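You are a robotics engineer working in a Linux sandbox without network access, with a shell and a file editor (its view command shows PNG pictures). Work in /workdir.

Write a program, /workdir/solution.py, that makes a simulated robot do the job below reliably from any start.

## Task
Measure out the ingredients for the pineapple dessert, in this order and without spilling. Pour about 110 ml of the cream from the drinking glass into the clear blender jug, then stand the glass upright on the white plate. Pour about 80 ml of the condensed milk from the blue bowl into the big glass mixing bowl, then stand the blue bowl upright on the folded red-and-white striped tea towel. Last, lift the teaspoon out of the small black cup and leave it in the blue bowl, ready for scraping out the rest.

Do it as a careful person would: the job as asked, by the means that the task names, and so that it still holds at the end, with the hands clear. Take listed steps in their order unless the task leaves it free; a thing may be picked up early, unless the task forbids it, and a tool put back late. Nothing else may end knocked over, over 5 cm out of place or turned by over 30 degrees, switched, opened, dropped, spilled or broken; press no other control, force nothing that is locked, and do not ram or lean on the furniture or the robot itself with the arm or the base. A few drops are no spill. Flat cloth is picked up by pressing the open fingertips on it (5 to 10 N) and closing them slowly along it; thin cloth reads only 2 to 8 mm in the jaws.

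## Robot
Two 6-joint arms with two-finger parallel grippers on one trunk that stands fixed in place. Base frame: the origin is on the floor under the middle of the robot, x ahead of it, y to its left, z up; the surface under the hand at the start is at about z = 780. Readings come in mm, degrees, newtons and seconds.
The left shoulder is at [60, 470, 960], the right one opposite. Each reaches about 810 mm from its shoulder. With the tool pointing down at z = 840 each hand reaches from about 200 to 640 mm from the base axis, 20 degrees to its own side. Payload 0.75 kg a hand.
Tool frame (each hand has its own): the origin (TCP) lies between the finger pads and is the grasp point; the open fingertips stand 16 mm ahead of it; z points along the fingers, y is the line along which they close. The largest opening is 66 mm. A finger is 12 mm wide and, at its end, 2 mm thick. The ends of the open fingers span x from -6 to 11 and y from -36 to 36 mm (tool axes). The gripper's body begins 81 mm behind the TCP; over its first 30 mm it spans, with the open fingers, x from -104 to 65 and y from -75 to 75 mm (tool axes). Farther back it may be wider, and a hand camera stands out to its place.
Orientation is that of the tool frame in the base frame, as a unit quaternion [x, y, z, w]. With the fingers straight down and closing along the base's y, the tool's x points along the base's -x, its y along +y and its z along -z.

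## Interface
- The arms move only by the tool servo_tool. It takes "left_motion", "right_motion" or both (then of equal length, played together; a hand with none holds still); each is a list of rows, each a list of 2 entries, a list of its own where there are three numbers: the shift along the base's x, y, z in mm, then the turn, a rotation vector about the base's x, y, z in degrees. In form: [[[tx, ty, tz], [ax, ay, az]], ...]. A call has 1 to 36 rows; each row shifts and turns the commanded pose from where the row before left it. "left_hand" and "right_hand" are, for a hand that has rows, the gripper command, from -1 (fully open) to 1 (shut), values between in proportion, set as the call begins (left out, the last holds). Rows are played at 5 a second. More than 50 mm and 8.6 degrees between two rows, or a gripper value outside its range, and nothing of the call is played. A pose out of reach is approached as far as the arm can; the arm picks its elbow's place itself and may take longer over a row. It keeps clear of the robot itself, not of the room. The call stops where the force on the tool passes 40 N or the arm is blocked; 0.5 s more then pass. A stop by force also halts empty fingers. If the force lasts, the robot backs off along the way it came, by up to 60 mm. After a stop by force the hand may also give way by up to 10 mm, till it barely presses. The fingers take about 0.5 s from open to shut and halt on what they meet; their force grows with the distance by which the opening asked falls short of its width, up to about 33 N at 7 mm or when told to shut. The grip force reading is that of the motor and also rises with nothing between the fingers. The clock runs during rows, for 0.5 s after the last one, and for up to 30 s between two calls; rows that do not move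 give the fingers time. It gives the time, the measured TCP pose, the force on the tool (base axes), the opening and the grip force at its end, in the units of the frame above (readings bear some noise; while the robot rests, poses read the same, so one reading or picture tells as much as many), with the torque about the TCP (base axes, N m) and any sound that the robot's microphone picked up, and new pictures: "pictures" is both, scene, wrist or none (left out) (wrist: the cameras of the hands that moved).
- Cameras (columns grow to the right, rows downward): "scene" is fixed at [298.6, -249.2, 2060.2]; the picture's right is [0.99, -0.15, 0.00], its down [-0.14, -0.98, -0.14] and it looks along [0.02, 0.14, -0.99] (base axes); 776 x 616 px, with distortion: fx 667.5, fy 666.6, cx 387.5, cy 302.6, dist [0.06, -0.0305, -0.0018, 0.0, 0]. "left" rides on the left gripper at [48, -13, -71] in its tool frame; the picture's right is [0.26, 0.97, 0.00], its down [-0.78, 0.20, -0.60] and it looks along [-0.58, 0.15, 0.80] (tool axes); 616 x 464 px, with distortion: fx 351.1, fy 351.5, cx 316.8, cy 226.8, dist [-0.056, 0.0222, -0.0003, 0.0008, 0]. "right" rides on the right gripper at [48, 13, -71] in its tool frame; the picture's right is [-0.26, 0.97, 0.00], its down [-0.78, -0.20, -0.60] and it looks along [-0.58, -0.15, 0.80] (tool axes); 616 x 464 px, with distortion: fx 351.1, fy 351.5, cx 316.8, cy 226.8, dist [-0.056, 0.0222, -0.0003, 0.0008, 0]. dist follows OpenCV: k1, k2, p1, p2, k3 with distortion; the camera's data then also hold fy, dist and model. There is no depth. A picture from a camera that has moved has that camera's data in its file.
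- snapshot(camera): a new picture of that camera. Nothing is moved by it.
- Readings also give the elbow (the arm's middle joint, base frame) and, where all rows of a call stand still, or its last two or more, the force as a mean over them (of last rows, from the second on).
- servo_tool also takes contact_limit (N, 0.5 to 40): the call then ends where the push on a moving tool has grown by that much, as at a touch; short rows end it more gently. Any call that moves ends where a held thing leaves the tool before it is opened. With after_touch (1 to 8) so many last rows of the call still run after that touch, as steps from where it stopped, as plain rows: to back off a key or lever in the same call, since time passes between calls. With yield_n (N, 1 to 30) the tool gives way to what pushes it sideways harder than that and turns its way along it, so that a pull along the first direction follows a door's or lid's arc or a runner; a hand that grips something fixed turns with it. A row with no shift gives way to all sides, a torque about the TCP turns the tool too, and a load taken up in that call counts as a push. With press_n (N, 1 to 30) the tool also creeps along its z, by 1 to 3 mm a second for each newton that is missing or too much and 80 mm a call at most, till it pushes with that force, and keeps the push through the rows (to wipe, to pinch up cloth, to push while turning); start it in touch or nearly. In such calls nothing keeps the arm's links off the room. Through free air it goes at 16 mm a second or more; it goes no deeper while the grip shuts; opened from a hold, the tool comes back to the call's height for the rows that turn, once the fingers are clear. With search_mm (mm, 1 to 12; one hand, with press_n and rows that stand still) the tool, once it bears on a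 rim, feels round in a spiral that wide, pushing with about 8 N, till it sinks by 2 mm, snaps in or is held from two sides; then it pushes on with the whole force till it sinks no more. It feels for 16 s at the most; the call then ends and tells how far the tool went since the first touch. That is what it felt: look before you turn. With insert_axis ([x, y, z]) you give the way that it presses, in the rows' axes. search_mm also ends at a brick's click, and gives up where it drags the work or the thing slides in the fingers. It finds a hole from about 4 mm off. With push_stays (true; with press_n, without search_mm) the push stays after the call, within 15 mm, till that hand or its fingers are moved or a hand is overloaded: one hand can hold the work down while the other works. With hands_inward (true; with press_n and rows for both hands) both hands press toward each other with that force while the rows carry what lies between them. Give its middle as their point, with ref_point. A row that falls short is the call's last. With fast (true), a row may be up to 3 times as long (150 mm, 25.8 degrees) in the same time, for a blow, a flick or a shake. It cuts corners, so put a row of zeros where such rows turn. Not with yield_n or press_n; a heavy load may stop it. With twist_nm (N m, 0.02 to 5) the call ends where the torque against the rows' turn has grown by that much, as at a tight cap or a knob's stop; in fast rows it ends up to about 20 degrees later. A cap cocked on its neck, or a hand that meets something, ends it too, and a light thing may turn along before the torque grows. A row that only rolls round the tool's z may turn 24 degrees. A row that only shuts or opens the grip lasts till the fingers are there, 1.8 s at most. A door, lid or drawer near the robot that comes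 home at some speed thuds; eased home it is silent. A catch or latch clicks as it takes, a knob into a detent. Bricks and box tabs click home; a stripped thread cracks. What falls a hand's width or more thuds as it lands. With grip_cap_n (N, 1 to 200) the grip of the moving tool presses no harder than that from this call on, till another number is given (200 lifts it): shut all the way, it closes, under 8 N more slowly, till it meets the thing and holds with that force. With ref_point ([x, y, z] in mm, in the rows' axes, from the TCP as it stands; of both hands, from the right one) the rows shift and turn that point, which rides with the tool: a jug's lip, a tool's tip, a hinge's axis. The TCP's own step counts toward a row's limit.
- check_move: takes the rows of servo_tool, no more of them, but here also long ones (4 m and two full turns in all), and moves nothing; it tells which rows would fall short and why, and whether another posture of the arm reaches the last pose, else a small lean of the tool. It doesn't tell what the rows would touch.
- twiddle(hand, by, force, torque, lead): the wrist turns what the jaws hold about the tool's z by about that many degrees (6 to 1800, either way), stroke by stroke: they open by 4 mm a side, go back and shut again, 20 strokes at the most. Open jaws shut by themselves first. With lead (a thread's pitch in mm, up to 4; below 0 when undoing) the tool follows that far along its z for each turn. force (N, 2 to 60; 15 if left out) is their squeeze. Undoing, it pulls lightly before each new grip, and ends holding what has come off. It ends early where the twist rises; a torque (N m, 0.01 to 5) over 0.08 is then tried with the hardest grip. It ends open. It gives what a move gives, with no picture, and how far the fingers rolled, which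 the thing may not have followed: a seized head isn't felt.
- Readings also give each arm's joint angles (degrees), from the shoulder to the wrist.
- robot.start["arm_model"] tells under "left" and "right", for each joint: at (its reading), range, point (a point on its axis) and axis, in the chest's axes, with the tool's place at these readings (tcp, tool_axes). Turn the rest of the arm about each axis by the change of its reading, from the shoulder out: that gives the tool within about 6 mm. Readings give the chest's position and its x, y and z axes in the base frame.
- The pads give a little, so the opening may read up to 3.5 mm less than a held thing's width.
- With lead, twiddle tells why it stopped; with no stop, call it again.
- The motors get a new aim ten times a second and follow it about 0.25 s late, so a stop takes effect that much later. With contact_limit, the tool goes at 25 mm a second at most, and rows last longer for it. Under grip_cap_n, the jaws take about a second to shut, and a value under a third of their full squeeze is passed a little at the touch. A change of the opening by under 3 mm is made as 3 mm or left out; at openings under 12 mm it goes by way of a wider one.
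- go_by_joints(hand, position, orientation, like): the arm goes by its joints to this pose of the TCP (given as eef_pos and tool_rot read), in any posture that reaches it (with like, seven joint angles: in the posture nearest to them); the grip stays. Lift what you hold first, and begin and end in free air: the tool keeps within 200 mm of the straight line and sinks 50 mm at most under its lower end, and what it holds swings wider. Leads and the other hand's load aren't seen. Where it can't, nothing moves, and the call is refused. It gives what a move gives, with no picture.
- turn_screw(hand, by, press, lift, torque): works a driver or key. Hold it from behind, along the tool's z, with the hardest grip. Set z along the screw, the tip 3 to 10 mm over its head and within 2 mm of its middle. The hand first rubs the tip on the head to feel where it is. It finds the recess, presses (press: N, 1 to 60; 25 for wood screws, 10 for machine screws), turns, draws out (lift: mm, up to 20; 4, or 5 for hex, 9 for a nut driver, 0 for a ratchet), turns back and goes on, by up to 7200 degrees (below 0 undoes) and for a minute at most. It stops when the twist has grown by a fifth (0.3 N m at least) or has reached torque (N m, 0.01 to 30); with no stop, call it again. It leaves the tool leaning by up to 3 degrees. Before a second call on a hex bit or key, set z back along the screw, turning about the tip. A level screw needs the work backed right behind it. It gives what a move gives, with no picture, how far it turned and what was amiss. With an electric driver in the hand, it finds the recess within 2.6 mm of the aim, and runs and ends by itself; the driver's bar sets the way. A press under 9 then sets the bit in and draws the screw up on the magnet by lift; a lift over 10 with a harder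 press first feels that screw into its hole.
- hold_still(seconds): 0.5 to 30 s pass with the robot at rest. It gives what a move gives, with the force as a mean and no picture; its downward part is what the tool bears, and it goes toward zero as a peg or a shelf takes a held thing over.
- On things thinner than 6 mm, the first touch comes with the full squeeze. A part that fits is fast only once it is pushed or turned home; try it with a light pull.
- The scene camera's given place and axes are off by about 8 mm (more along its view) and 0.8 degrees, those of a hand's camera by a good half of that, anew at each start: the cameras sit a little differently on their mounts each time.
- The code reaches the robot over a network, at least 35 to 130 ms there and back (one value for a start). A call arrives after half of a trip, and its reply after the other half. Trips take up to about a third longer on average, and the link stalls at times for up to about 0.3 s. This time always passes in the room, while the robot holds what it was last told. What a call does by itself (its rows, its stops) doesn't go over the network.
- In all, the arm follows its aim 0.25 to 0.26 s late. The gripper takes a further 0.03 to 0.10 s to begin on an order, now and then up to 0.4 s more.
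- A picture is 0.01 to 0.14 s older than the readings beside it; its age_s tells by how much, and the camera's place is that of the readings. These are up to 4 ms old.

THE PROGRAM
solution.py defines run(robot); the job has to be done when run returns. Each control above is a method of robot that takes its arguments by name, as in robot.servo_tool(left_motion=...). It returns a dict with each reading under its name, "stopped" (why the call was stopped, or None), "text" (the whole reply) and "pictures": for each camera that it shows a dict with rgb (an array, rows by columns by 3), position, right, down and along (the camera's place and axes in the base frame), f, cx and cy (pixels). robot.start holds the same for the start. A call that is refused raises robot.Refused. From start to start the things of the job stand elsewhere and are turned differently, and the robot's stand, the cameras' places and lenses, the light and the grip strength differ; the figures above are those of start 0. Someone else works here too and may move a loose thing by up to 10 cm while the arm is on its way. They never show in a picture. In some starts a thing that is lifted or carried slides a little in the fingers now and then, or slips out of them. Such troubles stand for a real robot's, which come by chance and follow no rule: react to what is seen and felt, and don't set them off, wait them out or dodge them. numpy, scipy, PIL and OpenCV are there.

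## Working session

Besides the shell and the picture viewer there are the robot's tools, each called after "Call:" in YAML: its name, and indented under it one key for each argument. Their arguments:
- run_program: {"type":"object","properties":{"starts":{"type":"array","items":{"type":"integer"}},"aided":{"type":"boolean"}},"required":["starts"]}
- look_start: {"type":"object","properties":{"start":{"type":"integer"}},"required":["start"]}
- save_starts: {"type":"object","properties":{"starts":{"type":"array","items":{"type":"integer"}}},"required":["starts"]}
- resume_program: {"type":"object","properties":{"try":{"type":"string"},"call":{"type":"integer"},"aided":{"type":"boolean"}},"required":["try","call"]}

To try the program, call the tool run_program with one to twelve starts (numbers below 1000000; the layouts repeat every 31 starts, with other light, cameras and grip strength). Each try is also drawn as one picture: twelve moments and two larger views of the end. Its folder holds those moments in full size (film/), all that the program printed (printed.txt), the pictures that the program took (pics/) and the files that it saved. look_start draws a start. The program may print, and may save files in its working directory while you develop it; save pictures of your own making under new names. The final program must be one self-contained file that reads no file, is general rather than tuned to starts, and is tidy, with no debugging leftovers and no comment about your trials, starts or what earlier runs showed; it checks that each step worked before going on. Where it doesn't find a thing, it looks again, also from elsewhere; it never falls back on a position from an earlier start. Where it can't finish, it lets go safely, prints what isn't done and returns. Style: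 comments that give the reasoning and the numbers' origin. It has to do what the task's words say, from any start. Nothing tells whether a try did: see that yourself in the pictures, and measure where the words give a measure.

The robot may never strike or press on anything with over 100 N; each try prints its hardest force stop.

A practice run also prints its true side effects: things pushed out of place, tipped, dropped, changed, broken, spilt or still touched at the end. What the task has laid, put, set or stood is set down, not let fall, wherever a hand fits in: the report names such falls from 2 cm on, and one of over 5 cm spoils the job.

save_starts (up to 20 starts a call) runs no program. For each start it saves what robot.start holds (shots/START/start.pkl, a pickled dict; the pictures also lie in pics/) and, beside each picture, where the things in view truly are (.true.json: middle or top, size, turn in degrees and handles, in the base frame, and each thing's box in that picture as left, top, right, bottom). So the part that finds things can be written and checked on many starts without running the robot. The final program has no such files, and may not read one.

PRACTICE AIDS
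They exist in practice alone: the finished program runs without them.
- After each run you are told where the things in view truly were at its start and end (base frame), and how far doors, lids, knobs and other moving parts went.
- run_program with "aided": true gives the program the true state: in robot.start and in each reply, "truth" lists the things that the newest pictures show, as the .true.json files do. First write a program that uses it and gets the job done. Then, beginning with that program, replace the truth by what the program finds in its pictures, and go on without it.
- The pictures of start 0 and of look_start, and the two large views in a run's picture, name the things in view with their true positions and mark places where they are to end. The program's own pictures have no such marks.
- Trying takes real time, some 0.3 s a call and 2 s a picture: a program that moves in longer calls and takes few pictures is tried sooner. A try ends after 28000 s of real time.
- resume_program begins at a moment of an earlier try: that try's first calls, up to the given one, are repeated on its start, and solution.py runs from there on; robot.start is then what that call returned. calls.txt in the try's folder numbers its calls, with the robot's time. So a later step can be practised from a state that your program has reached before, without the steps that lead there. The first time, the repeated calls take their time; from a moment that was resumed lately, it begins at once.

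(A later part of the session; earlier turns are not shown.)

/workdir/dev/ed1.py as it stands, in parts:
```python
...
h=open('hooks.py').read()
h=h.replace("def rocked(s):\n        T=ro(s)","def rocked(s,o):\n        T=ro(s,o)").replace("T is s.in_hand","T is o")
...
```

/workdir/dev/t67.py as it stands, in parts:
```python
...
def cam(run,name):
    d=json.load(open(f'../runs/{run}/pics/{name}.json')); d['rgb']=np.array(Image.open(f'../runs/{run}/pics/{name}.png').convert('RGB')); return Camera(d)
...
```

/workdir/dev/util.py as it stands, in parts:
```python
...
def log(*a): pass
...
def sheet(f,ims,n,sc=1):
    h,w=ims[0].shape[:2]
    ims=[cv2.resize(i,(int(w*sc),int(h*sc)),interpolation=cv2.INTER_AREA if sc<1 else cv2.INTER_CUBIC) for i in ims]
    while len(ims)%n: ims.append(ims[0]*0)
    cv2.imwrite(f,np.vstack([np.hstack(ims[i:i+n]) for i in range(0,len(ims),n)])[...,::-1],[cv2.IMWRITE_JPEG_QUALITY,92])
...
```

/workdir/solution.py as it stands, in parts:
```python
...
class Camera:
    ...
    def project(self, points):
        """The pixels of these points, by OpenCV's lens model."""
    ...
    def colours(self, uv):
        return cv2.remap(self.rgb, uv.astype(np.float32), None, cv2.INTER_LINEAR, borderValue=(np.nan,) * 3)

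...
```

View /workdir/dev/ends041b.png

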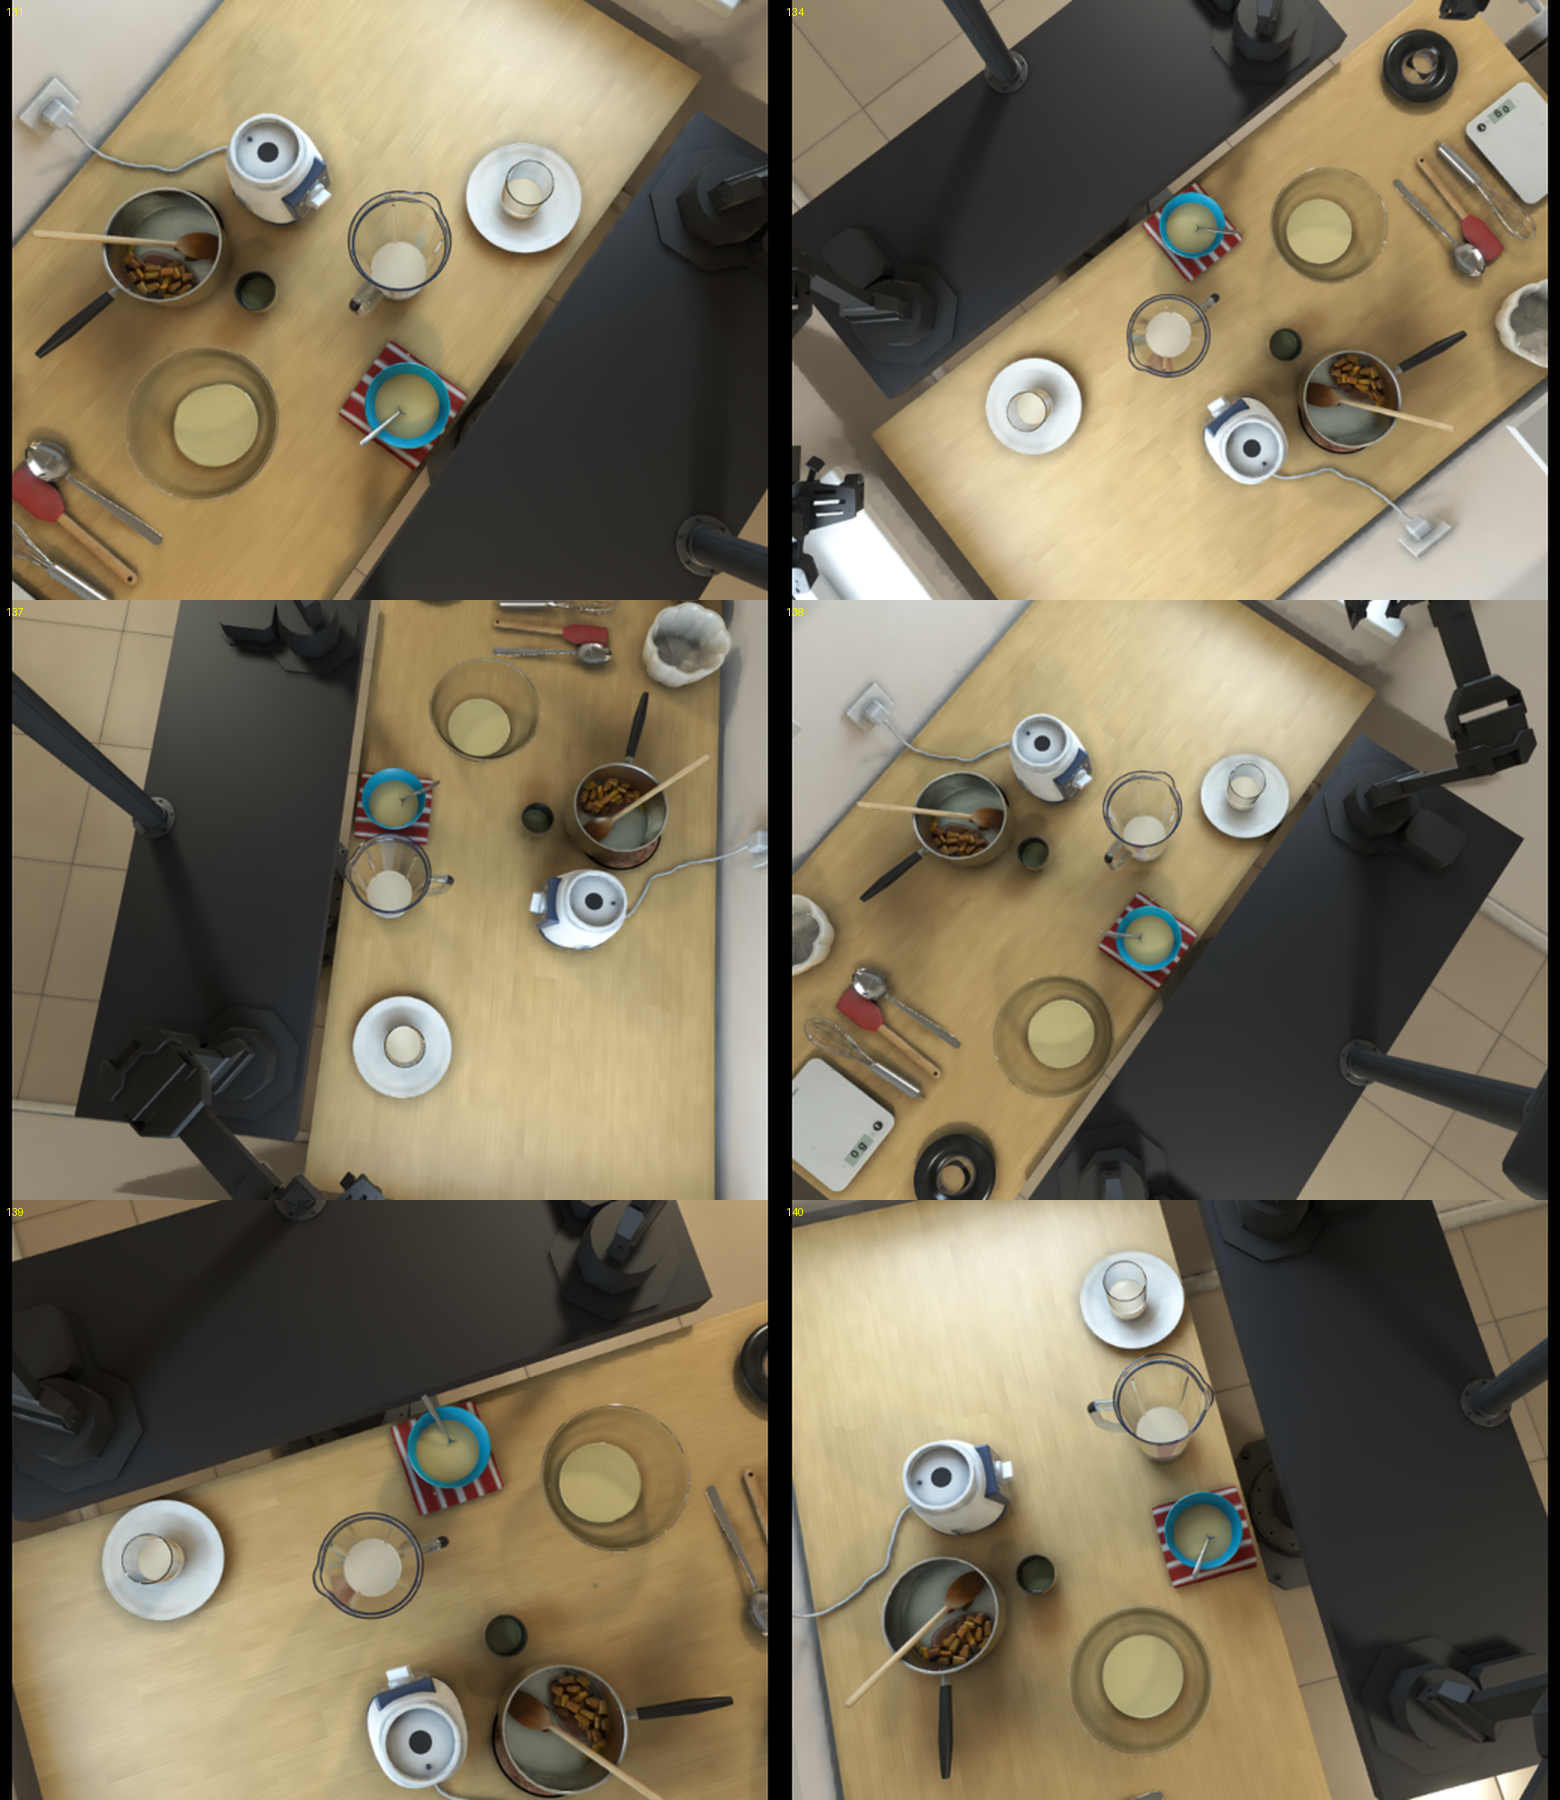

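View /workdir/dev/slip132.png

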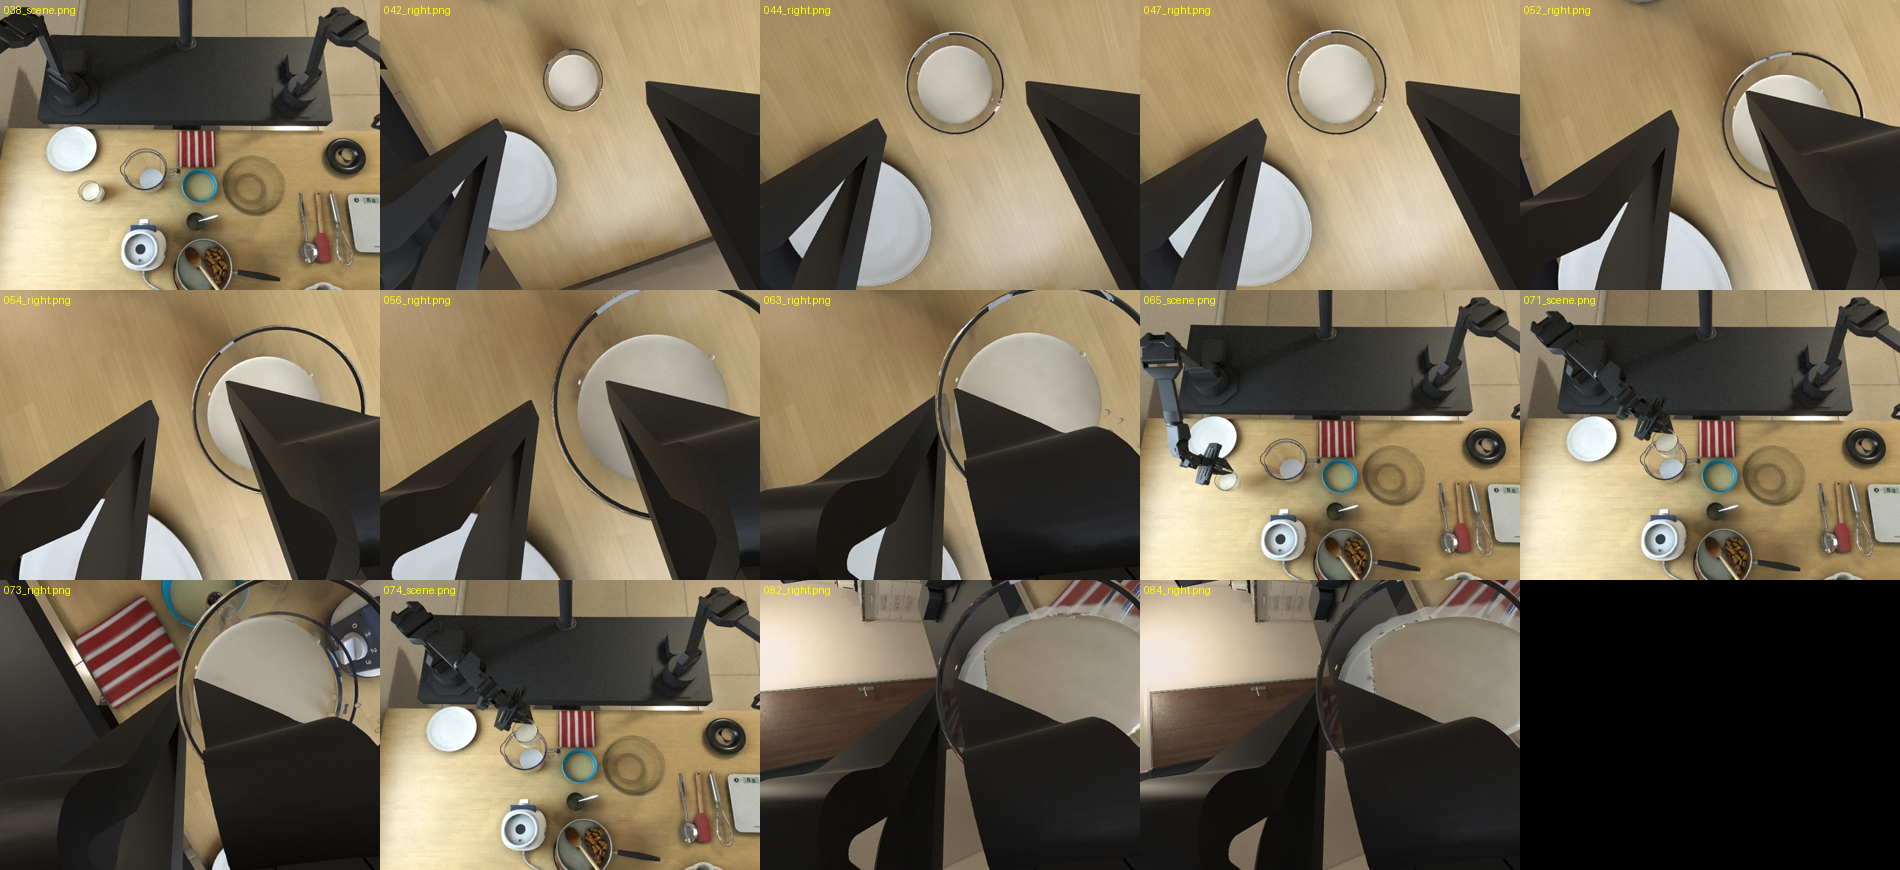

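View /workdir/dev/slip139.png

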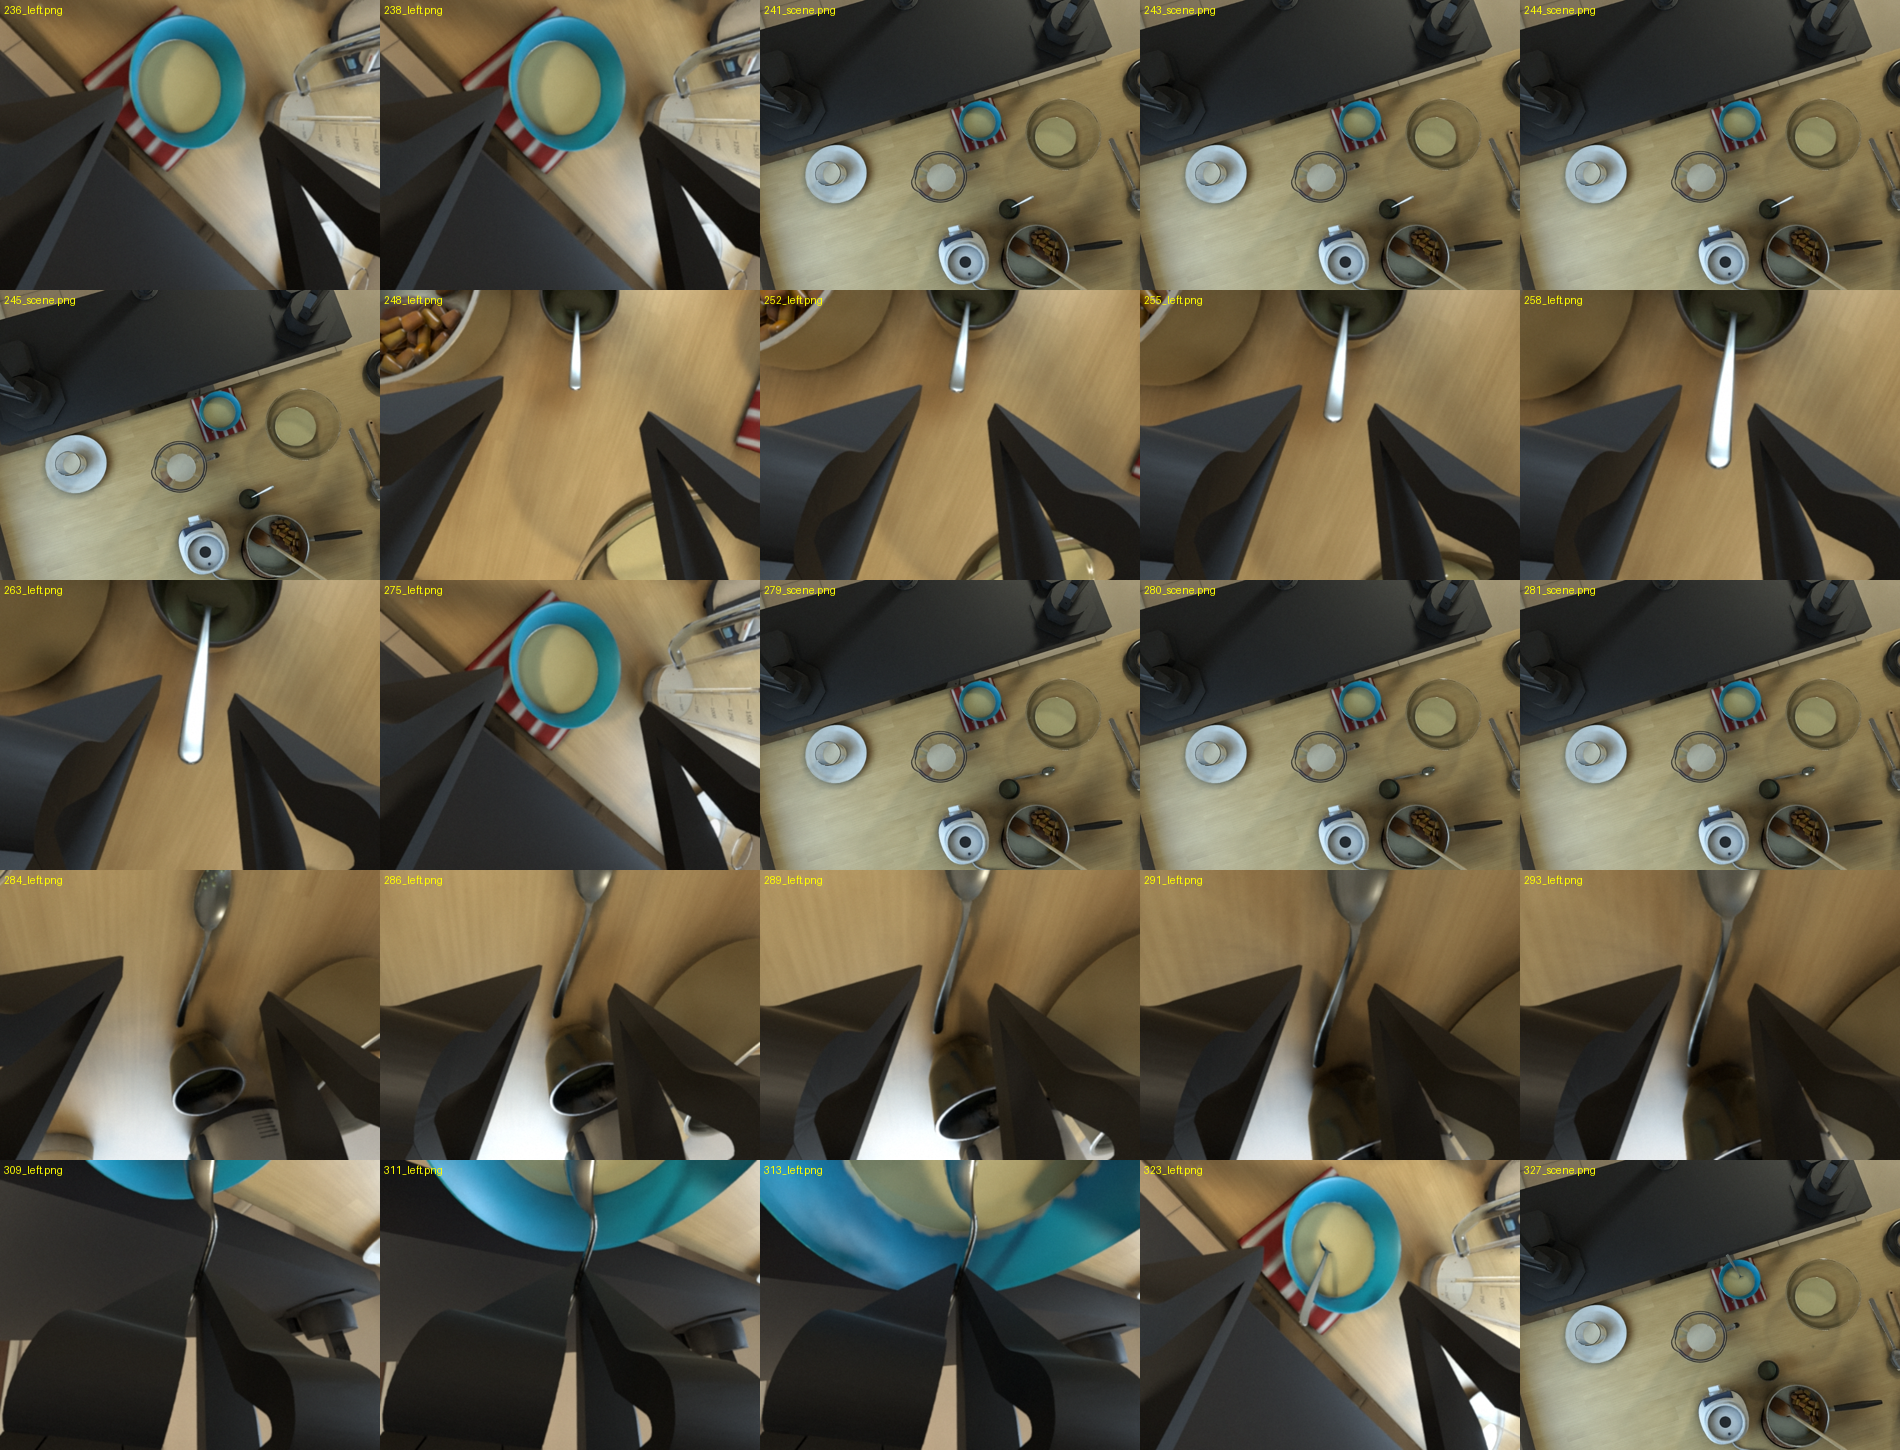

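```bash
cd /workdir/dev; python - <<'E'
from t67 import *
import os,re
def plane(c,centre,z,half,step=1.0):
    g=np.arange(-half,half,step); xx,yy=np.meshgrid(g,g)
    P=np.stack([xx+centre[0],yy+centre[1],np.full_like(xx,z)],-1)
    return np.nan_to_num(c.colours(c.project(P.reshape(-1,3))).reshape(len(g),len(g),3)),xx,yy
for n in ('245_scene','281_scene','327_scene'):
    im,xx,yy=plane(cam('041_start139',n),(284,99),858,100)
    m=(im[...,2]>im[...,0]+40)&(im[...,1]>im[...,0]+25)
    (x,y),r=cv2.minEnclosingCircle(np.argwhere(m)[:,::-1].astype(np.float32))
    print('139',n,'bowl rim centre %.1f %.1f r %.1f'%(x,y,r))
mix={131:(524,308),132:(460,260),133:(490,277),134:(460,310),135:(424,342),136:(345,349),137:(460,310),138:(322,315),139:(415,332),140:(510,310)}
ims=[]
for s,c in mix.items():
    run=f'041_start{s}'; n=os.path.basename(sorted(glob.glob(f'../runs/{run}/pics/*_scene.png'))[-1])[:-4]
    im,xx,yy=plane(cam(run,n),c,795,100,0.5)
    f=ndimage.gaussian_filter(im,(2,2,0)); h=f[...,1]/np.maximum(f[...,0],1)+0.3*np.log(np.maximum(f.sum(-1),1))
    rr=np.hypot(xx,yy); t=(np.median(h[rr<25])+np.median(h[(rr>82)&(rr<92)]))/2
    lab,_=ndimage.label(h>t); m=ndimage.binary_opening(ndimage.binary_fill_holes(lab==lab[200,200]),iterations=12)
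    ml=re.findall(r'Poured (\d+)',open(f'../runs/{run}/printed.txt').read())
    print(s,'own ml',ml[1],'pool radius %.1f'%np.sqrt(m.sum()*.25/np.pi))
    o=im.astype(np.uint8).copy(); cv2.drawContours(o,cv2.findContours(m.astype(np.uint8),0,1)[0],-1,(255,0,0),1); cv2.putText(o,str(s),(5,25),0,.8,(255,255,255),2); ims.append(o)
sheet('s.jpg',ims,5,0.8)
E
cd ..; echo; awk 'length>120' solution.py | wc -l; grep -n -i -E "open\(|pickle|truth|imwrite|\btrial|run_program|start [0-9]" solution.py; grep -n "^import\|^from" solution.py; sed -n '/^def let_go/,$p' solution.py
```

```text
0
11:import copy
12:from contextlib import suppress
13:from dataclasses import dataclass
14:from itertools import product
16:import cv2
17:import numpy as np
18:from numpy.linalg import inv, norm
19:from scipy import ndimage
20:from scipy.spatial.transform import Rotation
def let_go(room, step):
    """Put back what is held or, failing that, set it on whatever is below; then clear the hand."""
    hand = step.hand
    with suppress(Trouble):
        step.recover()
    if hand.held is not None:
        with suppress(Trouble):
            for height in (20, -20):  # the joints' friction has to be turned round before a touch can be felt
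                hand.reach(raised(hand.at, height), 6, 10)
            hand.lower_until_borne(350)  # from over the jug down to the worktop
        with suppress(Trouble):
            room.withdraw(hand)


def run(robot):
    room = Room(robot)
    milk = Portion(room, MILK)
    steps = [
        (Portion(room, CREAM), "pouring the cream into the jug and standing the glass on the plate"),
        (milk, "pouring the condensed milk into the mixing bowl and standing the blue bowl on the towel"),
        (Teaspoon(room, milk), "leaving the teaspoon in the blue bowl on the towel"),
    ]
    try:
        for hand in room.hands.values():
            room.park(hand)
        room.survey([GLASS, JUG, PLATE, BOWL, MIXING_BOWL, TOWEL, CUP])
        room.spot(room.scene(), [PAN])
        while steps:
            steps[0][0].run()
            steps.pop(0)
        print("Done.")
    except (Trouble, robot.Refused) as trouble:
        print(f"Stopped: {trouble}.")
        with suppress(robot.Refused):
            let_go(room, steps[0][0])
        for _, description in steps:
            print(f"Not done: {description}.")
Traceback (most recent call last):
  File "<stdin>", line 8, in <module>
  File "<stdin>", line 6, in plane
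  File "<string>", line 251, in colours
cv2.error: OpenCV(4.12.0) /io/opencv/modules/imgproc/src/imgwarp.cpp:1713: error: (-215:Assertion failed) dst.cols < SHRT_MAX && dst.rows < SHRT_MAX && src.cols < SHRT_MAX && src.rows < SHRT_MAX in function 'remap'
```

View /workdir/dev/s.jpg

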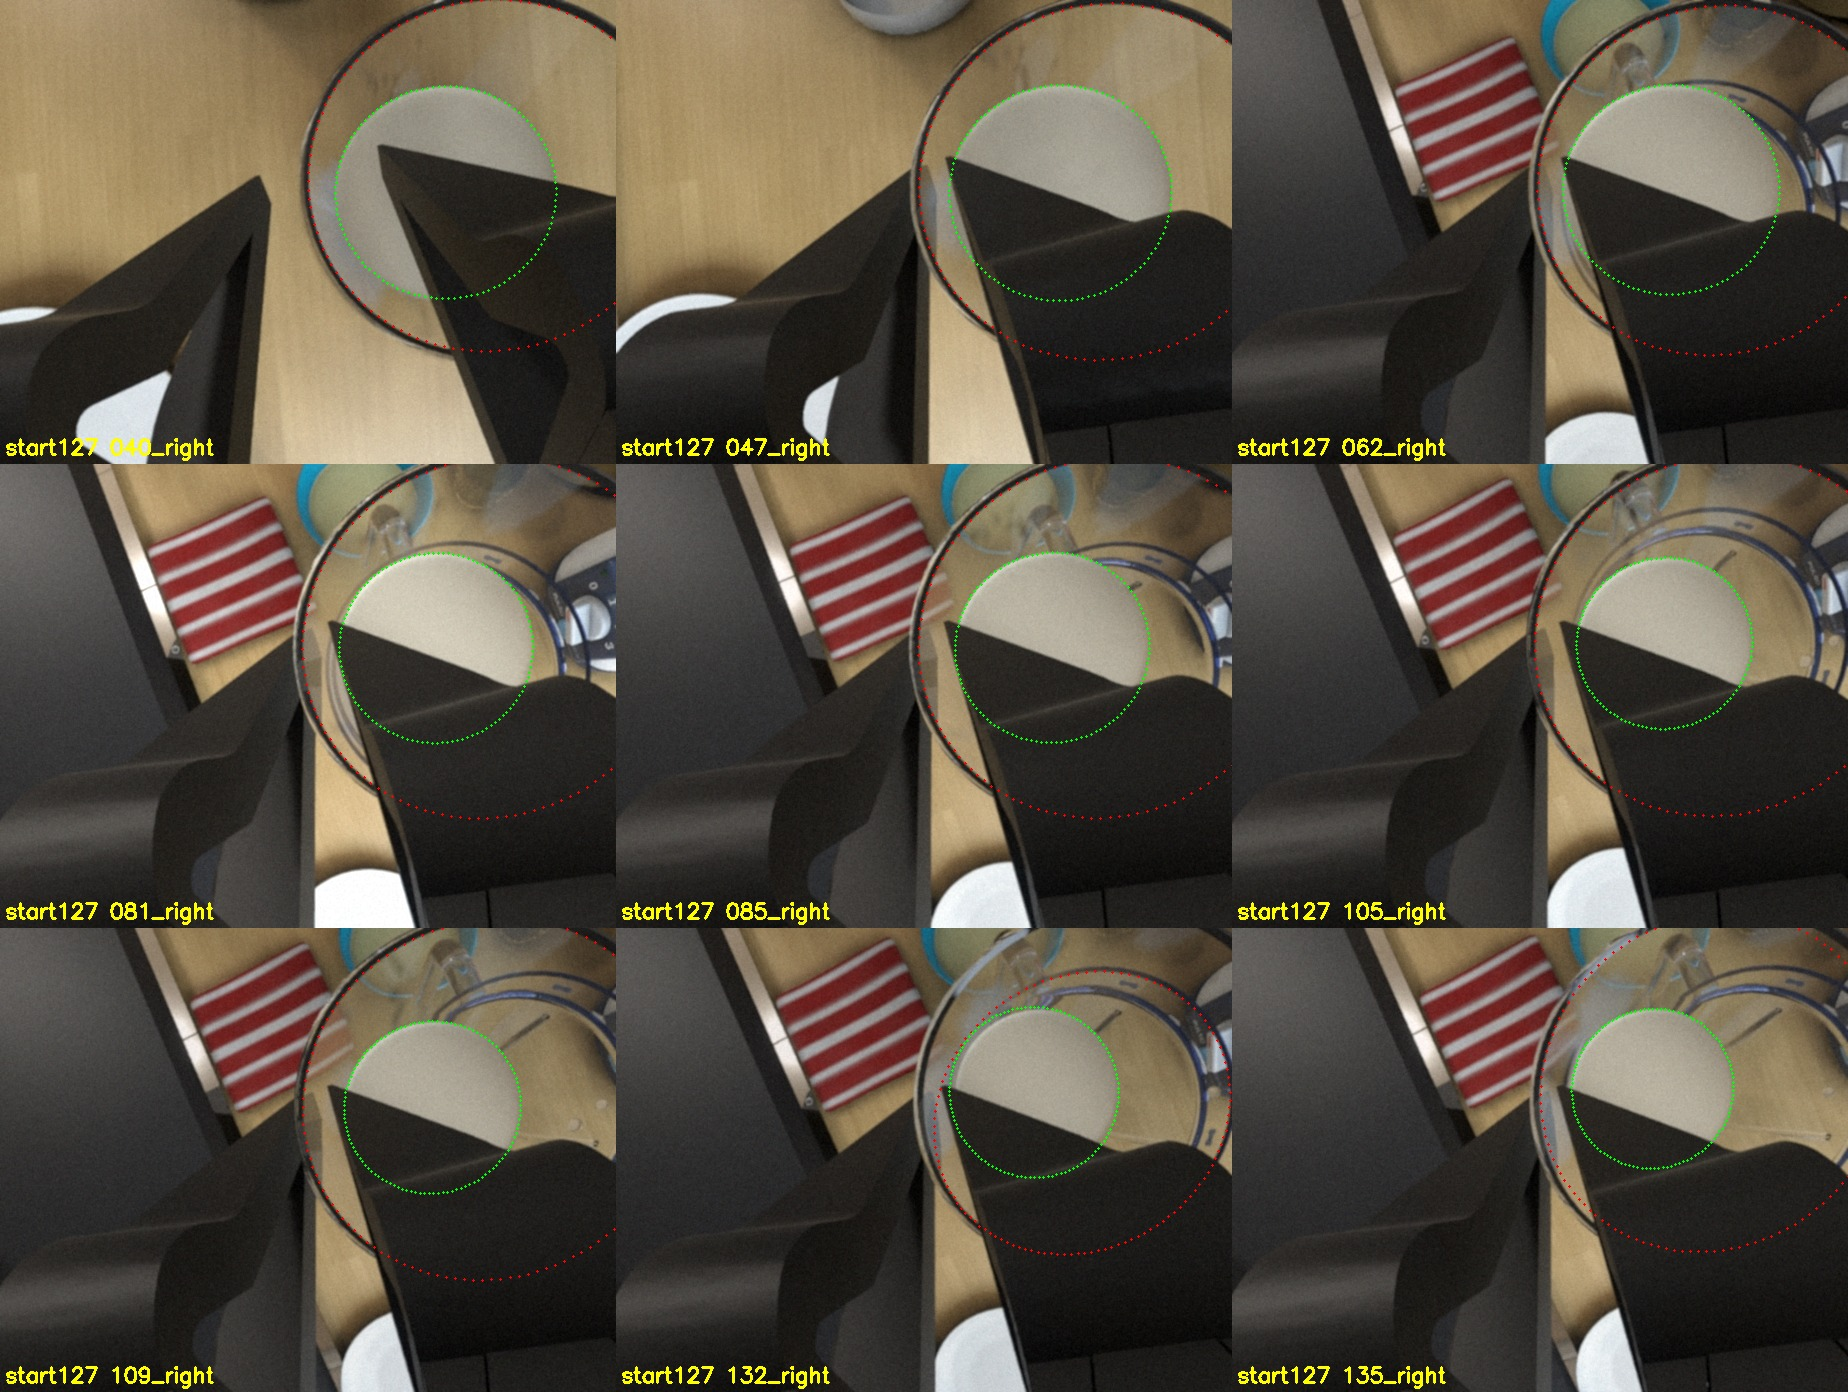

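```bash
cd /workdir/dev; python - <<'E'
from t67 import *
import os,re
def plane(c,centre,z,half,step=1.0):
    g=np.arange(-half,half,step); xx,yy=np.meshgrid(g,g)
    P=np.stack([xx+centre[0],yy+centre[1],np.full_like(xx,z)],-1)
    return np.nan_to_num(c.colours(c.project(P))),xx,yy
for n in ('245_scene','281_scene','327_scene'):
    im,xx,yy=plane(cam('041_start139',n),(284,99),858,100)
    m=(im[...,2]>im[...,0]+40)&(im[...,1]>im[...,0]+25)
    (x,y),r=cv2.minEnclosingCircle(np.argwhere(m)[:,::-1].astype(np.float32))
    print('139',n,'bowl rim centre %.1f %.1f r %.1f'%(x,y,r))
mix={131:(524,308),132:(460,260),133:(490,277),134:(460,310),135:(424,342),136:(345,349),137:(460,310),138:(322,315),139:(415,332),140:(510,310)}
ims=[]
for s,c in mix.items():
    run=f'041_start{s}'; n=os.path.basename(sorted(glob.glob(f'../runs/{run}/pics/*_scene.png'))[-1])[:-4]
    im,xx,yy=plane(cam(run,n),c,795,100,0.5)
    f=ndimage.gaussian_filter(im,(2,2,0)); h=f[...,1]/np.maximum(f[...,0],1)+0.3*np.log(np.maximum(f.sum(-1),1))
    rr=np.hypot(xx,yy); t=(np.median(h[rr<25])+np.median(h[(rr>82)&(rr<92)]))/2
    lab,_=ndimage.label(h>t); m=ndimage.binary_opening(ndimage.binary_fill_holes(lab==lab[200,200]),iterations=12)
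    ml=re.findall(r'Poured (\d+)',open(f'../runs/{run}/printed.txt').read())
    print(s,'own ml',ml[1],'pool radius %.1f'%np.sqrt(m.sum()*.25/np.pi))
    o=im.astype(np.uint8).copy(); cv2.drawContours(o,cv2.findContours(m.astype(np.uint8),0,1)[0],-1,(255,0,0),1); cv2.putText(o,str(s),(5,25),0,.8,(255,255,255),2); ims.append(o)
sheet('pools041.jpg',ims,5,0.8)
E
```

```text
139 245_scene bowl rim centre 111.2 90.6 r 68.7
139 281_scene bowl rim centre 111.4 90.6 r 68.8
139 327_scene bowl rim centre 106.3 90.3 r 68.9
131 own ml 83 pool radius 68.3
132 own ml 81 pool radius 66.6
133 own ml 75 pool radius 68.5
134 own ml 76 pool radius 68.4
135 own ml 81 pool radius 68.8
136 own ml 92 pool radius 69.9
137 own ml 71 pool radius 69.4
138 own ml 80 pool radius 68.0
139 own ml 78 pool radius 68.4
140 own ml 83 pool radius 68.9
```

View /workdir/dev/pools041.jpg

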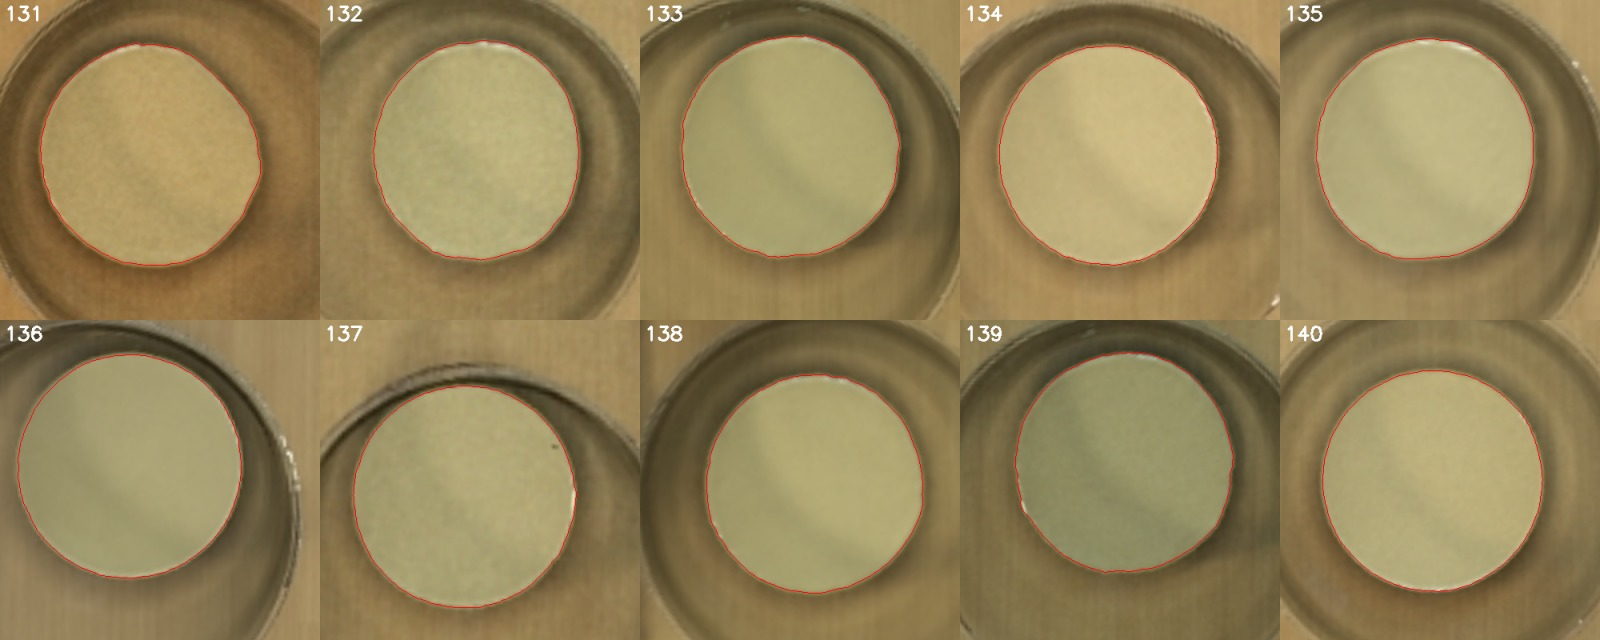

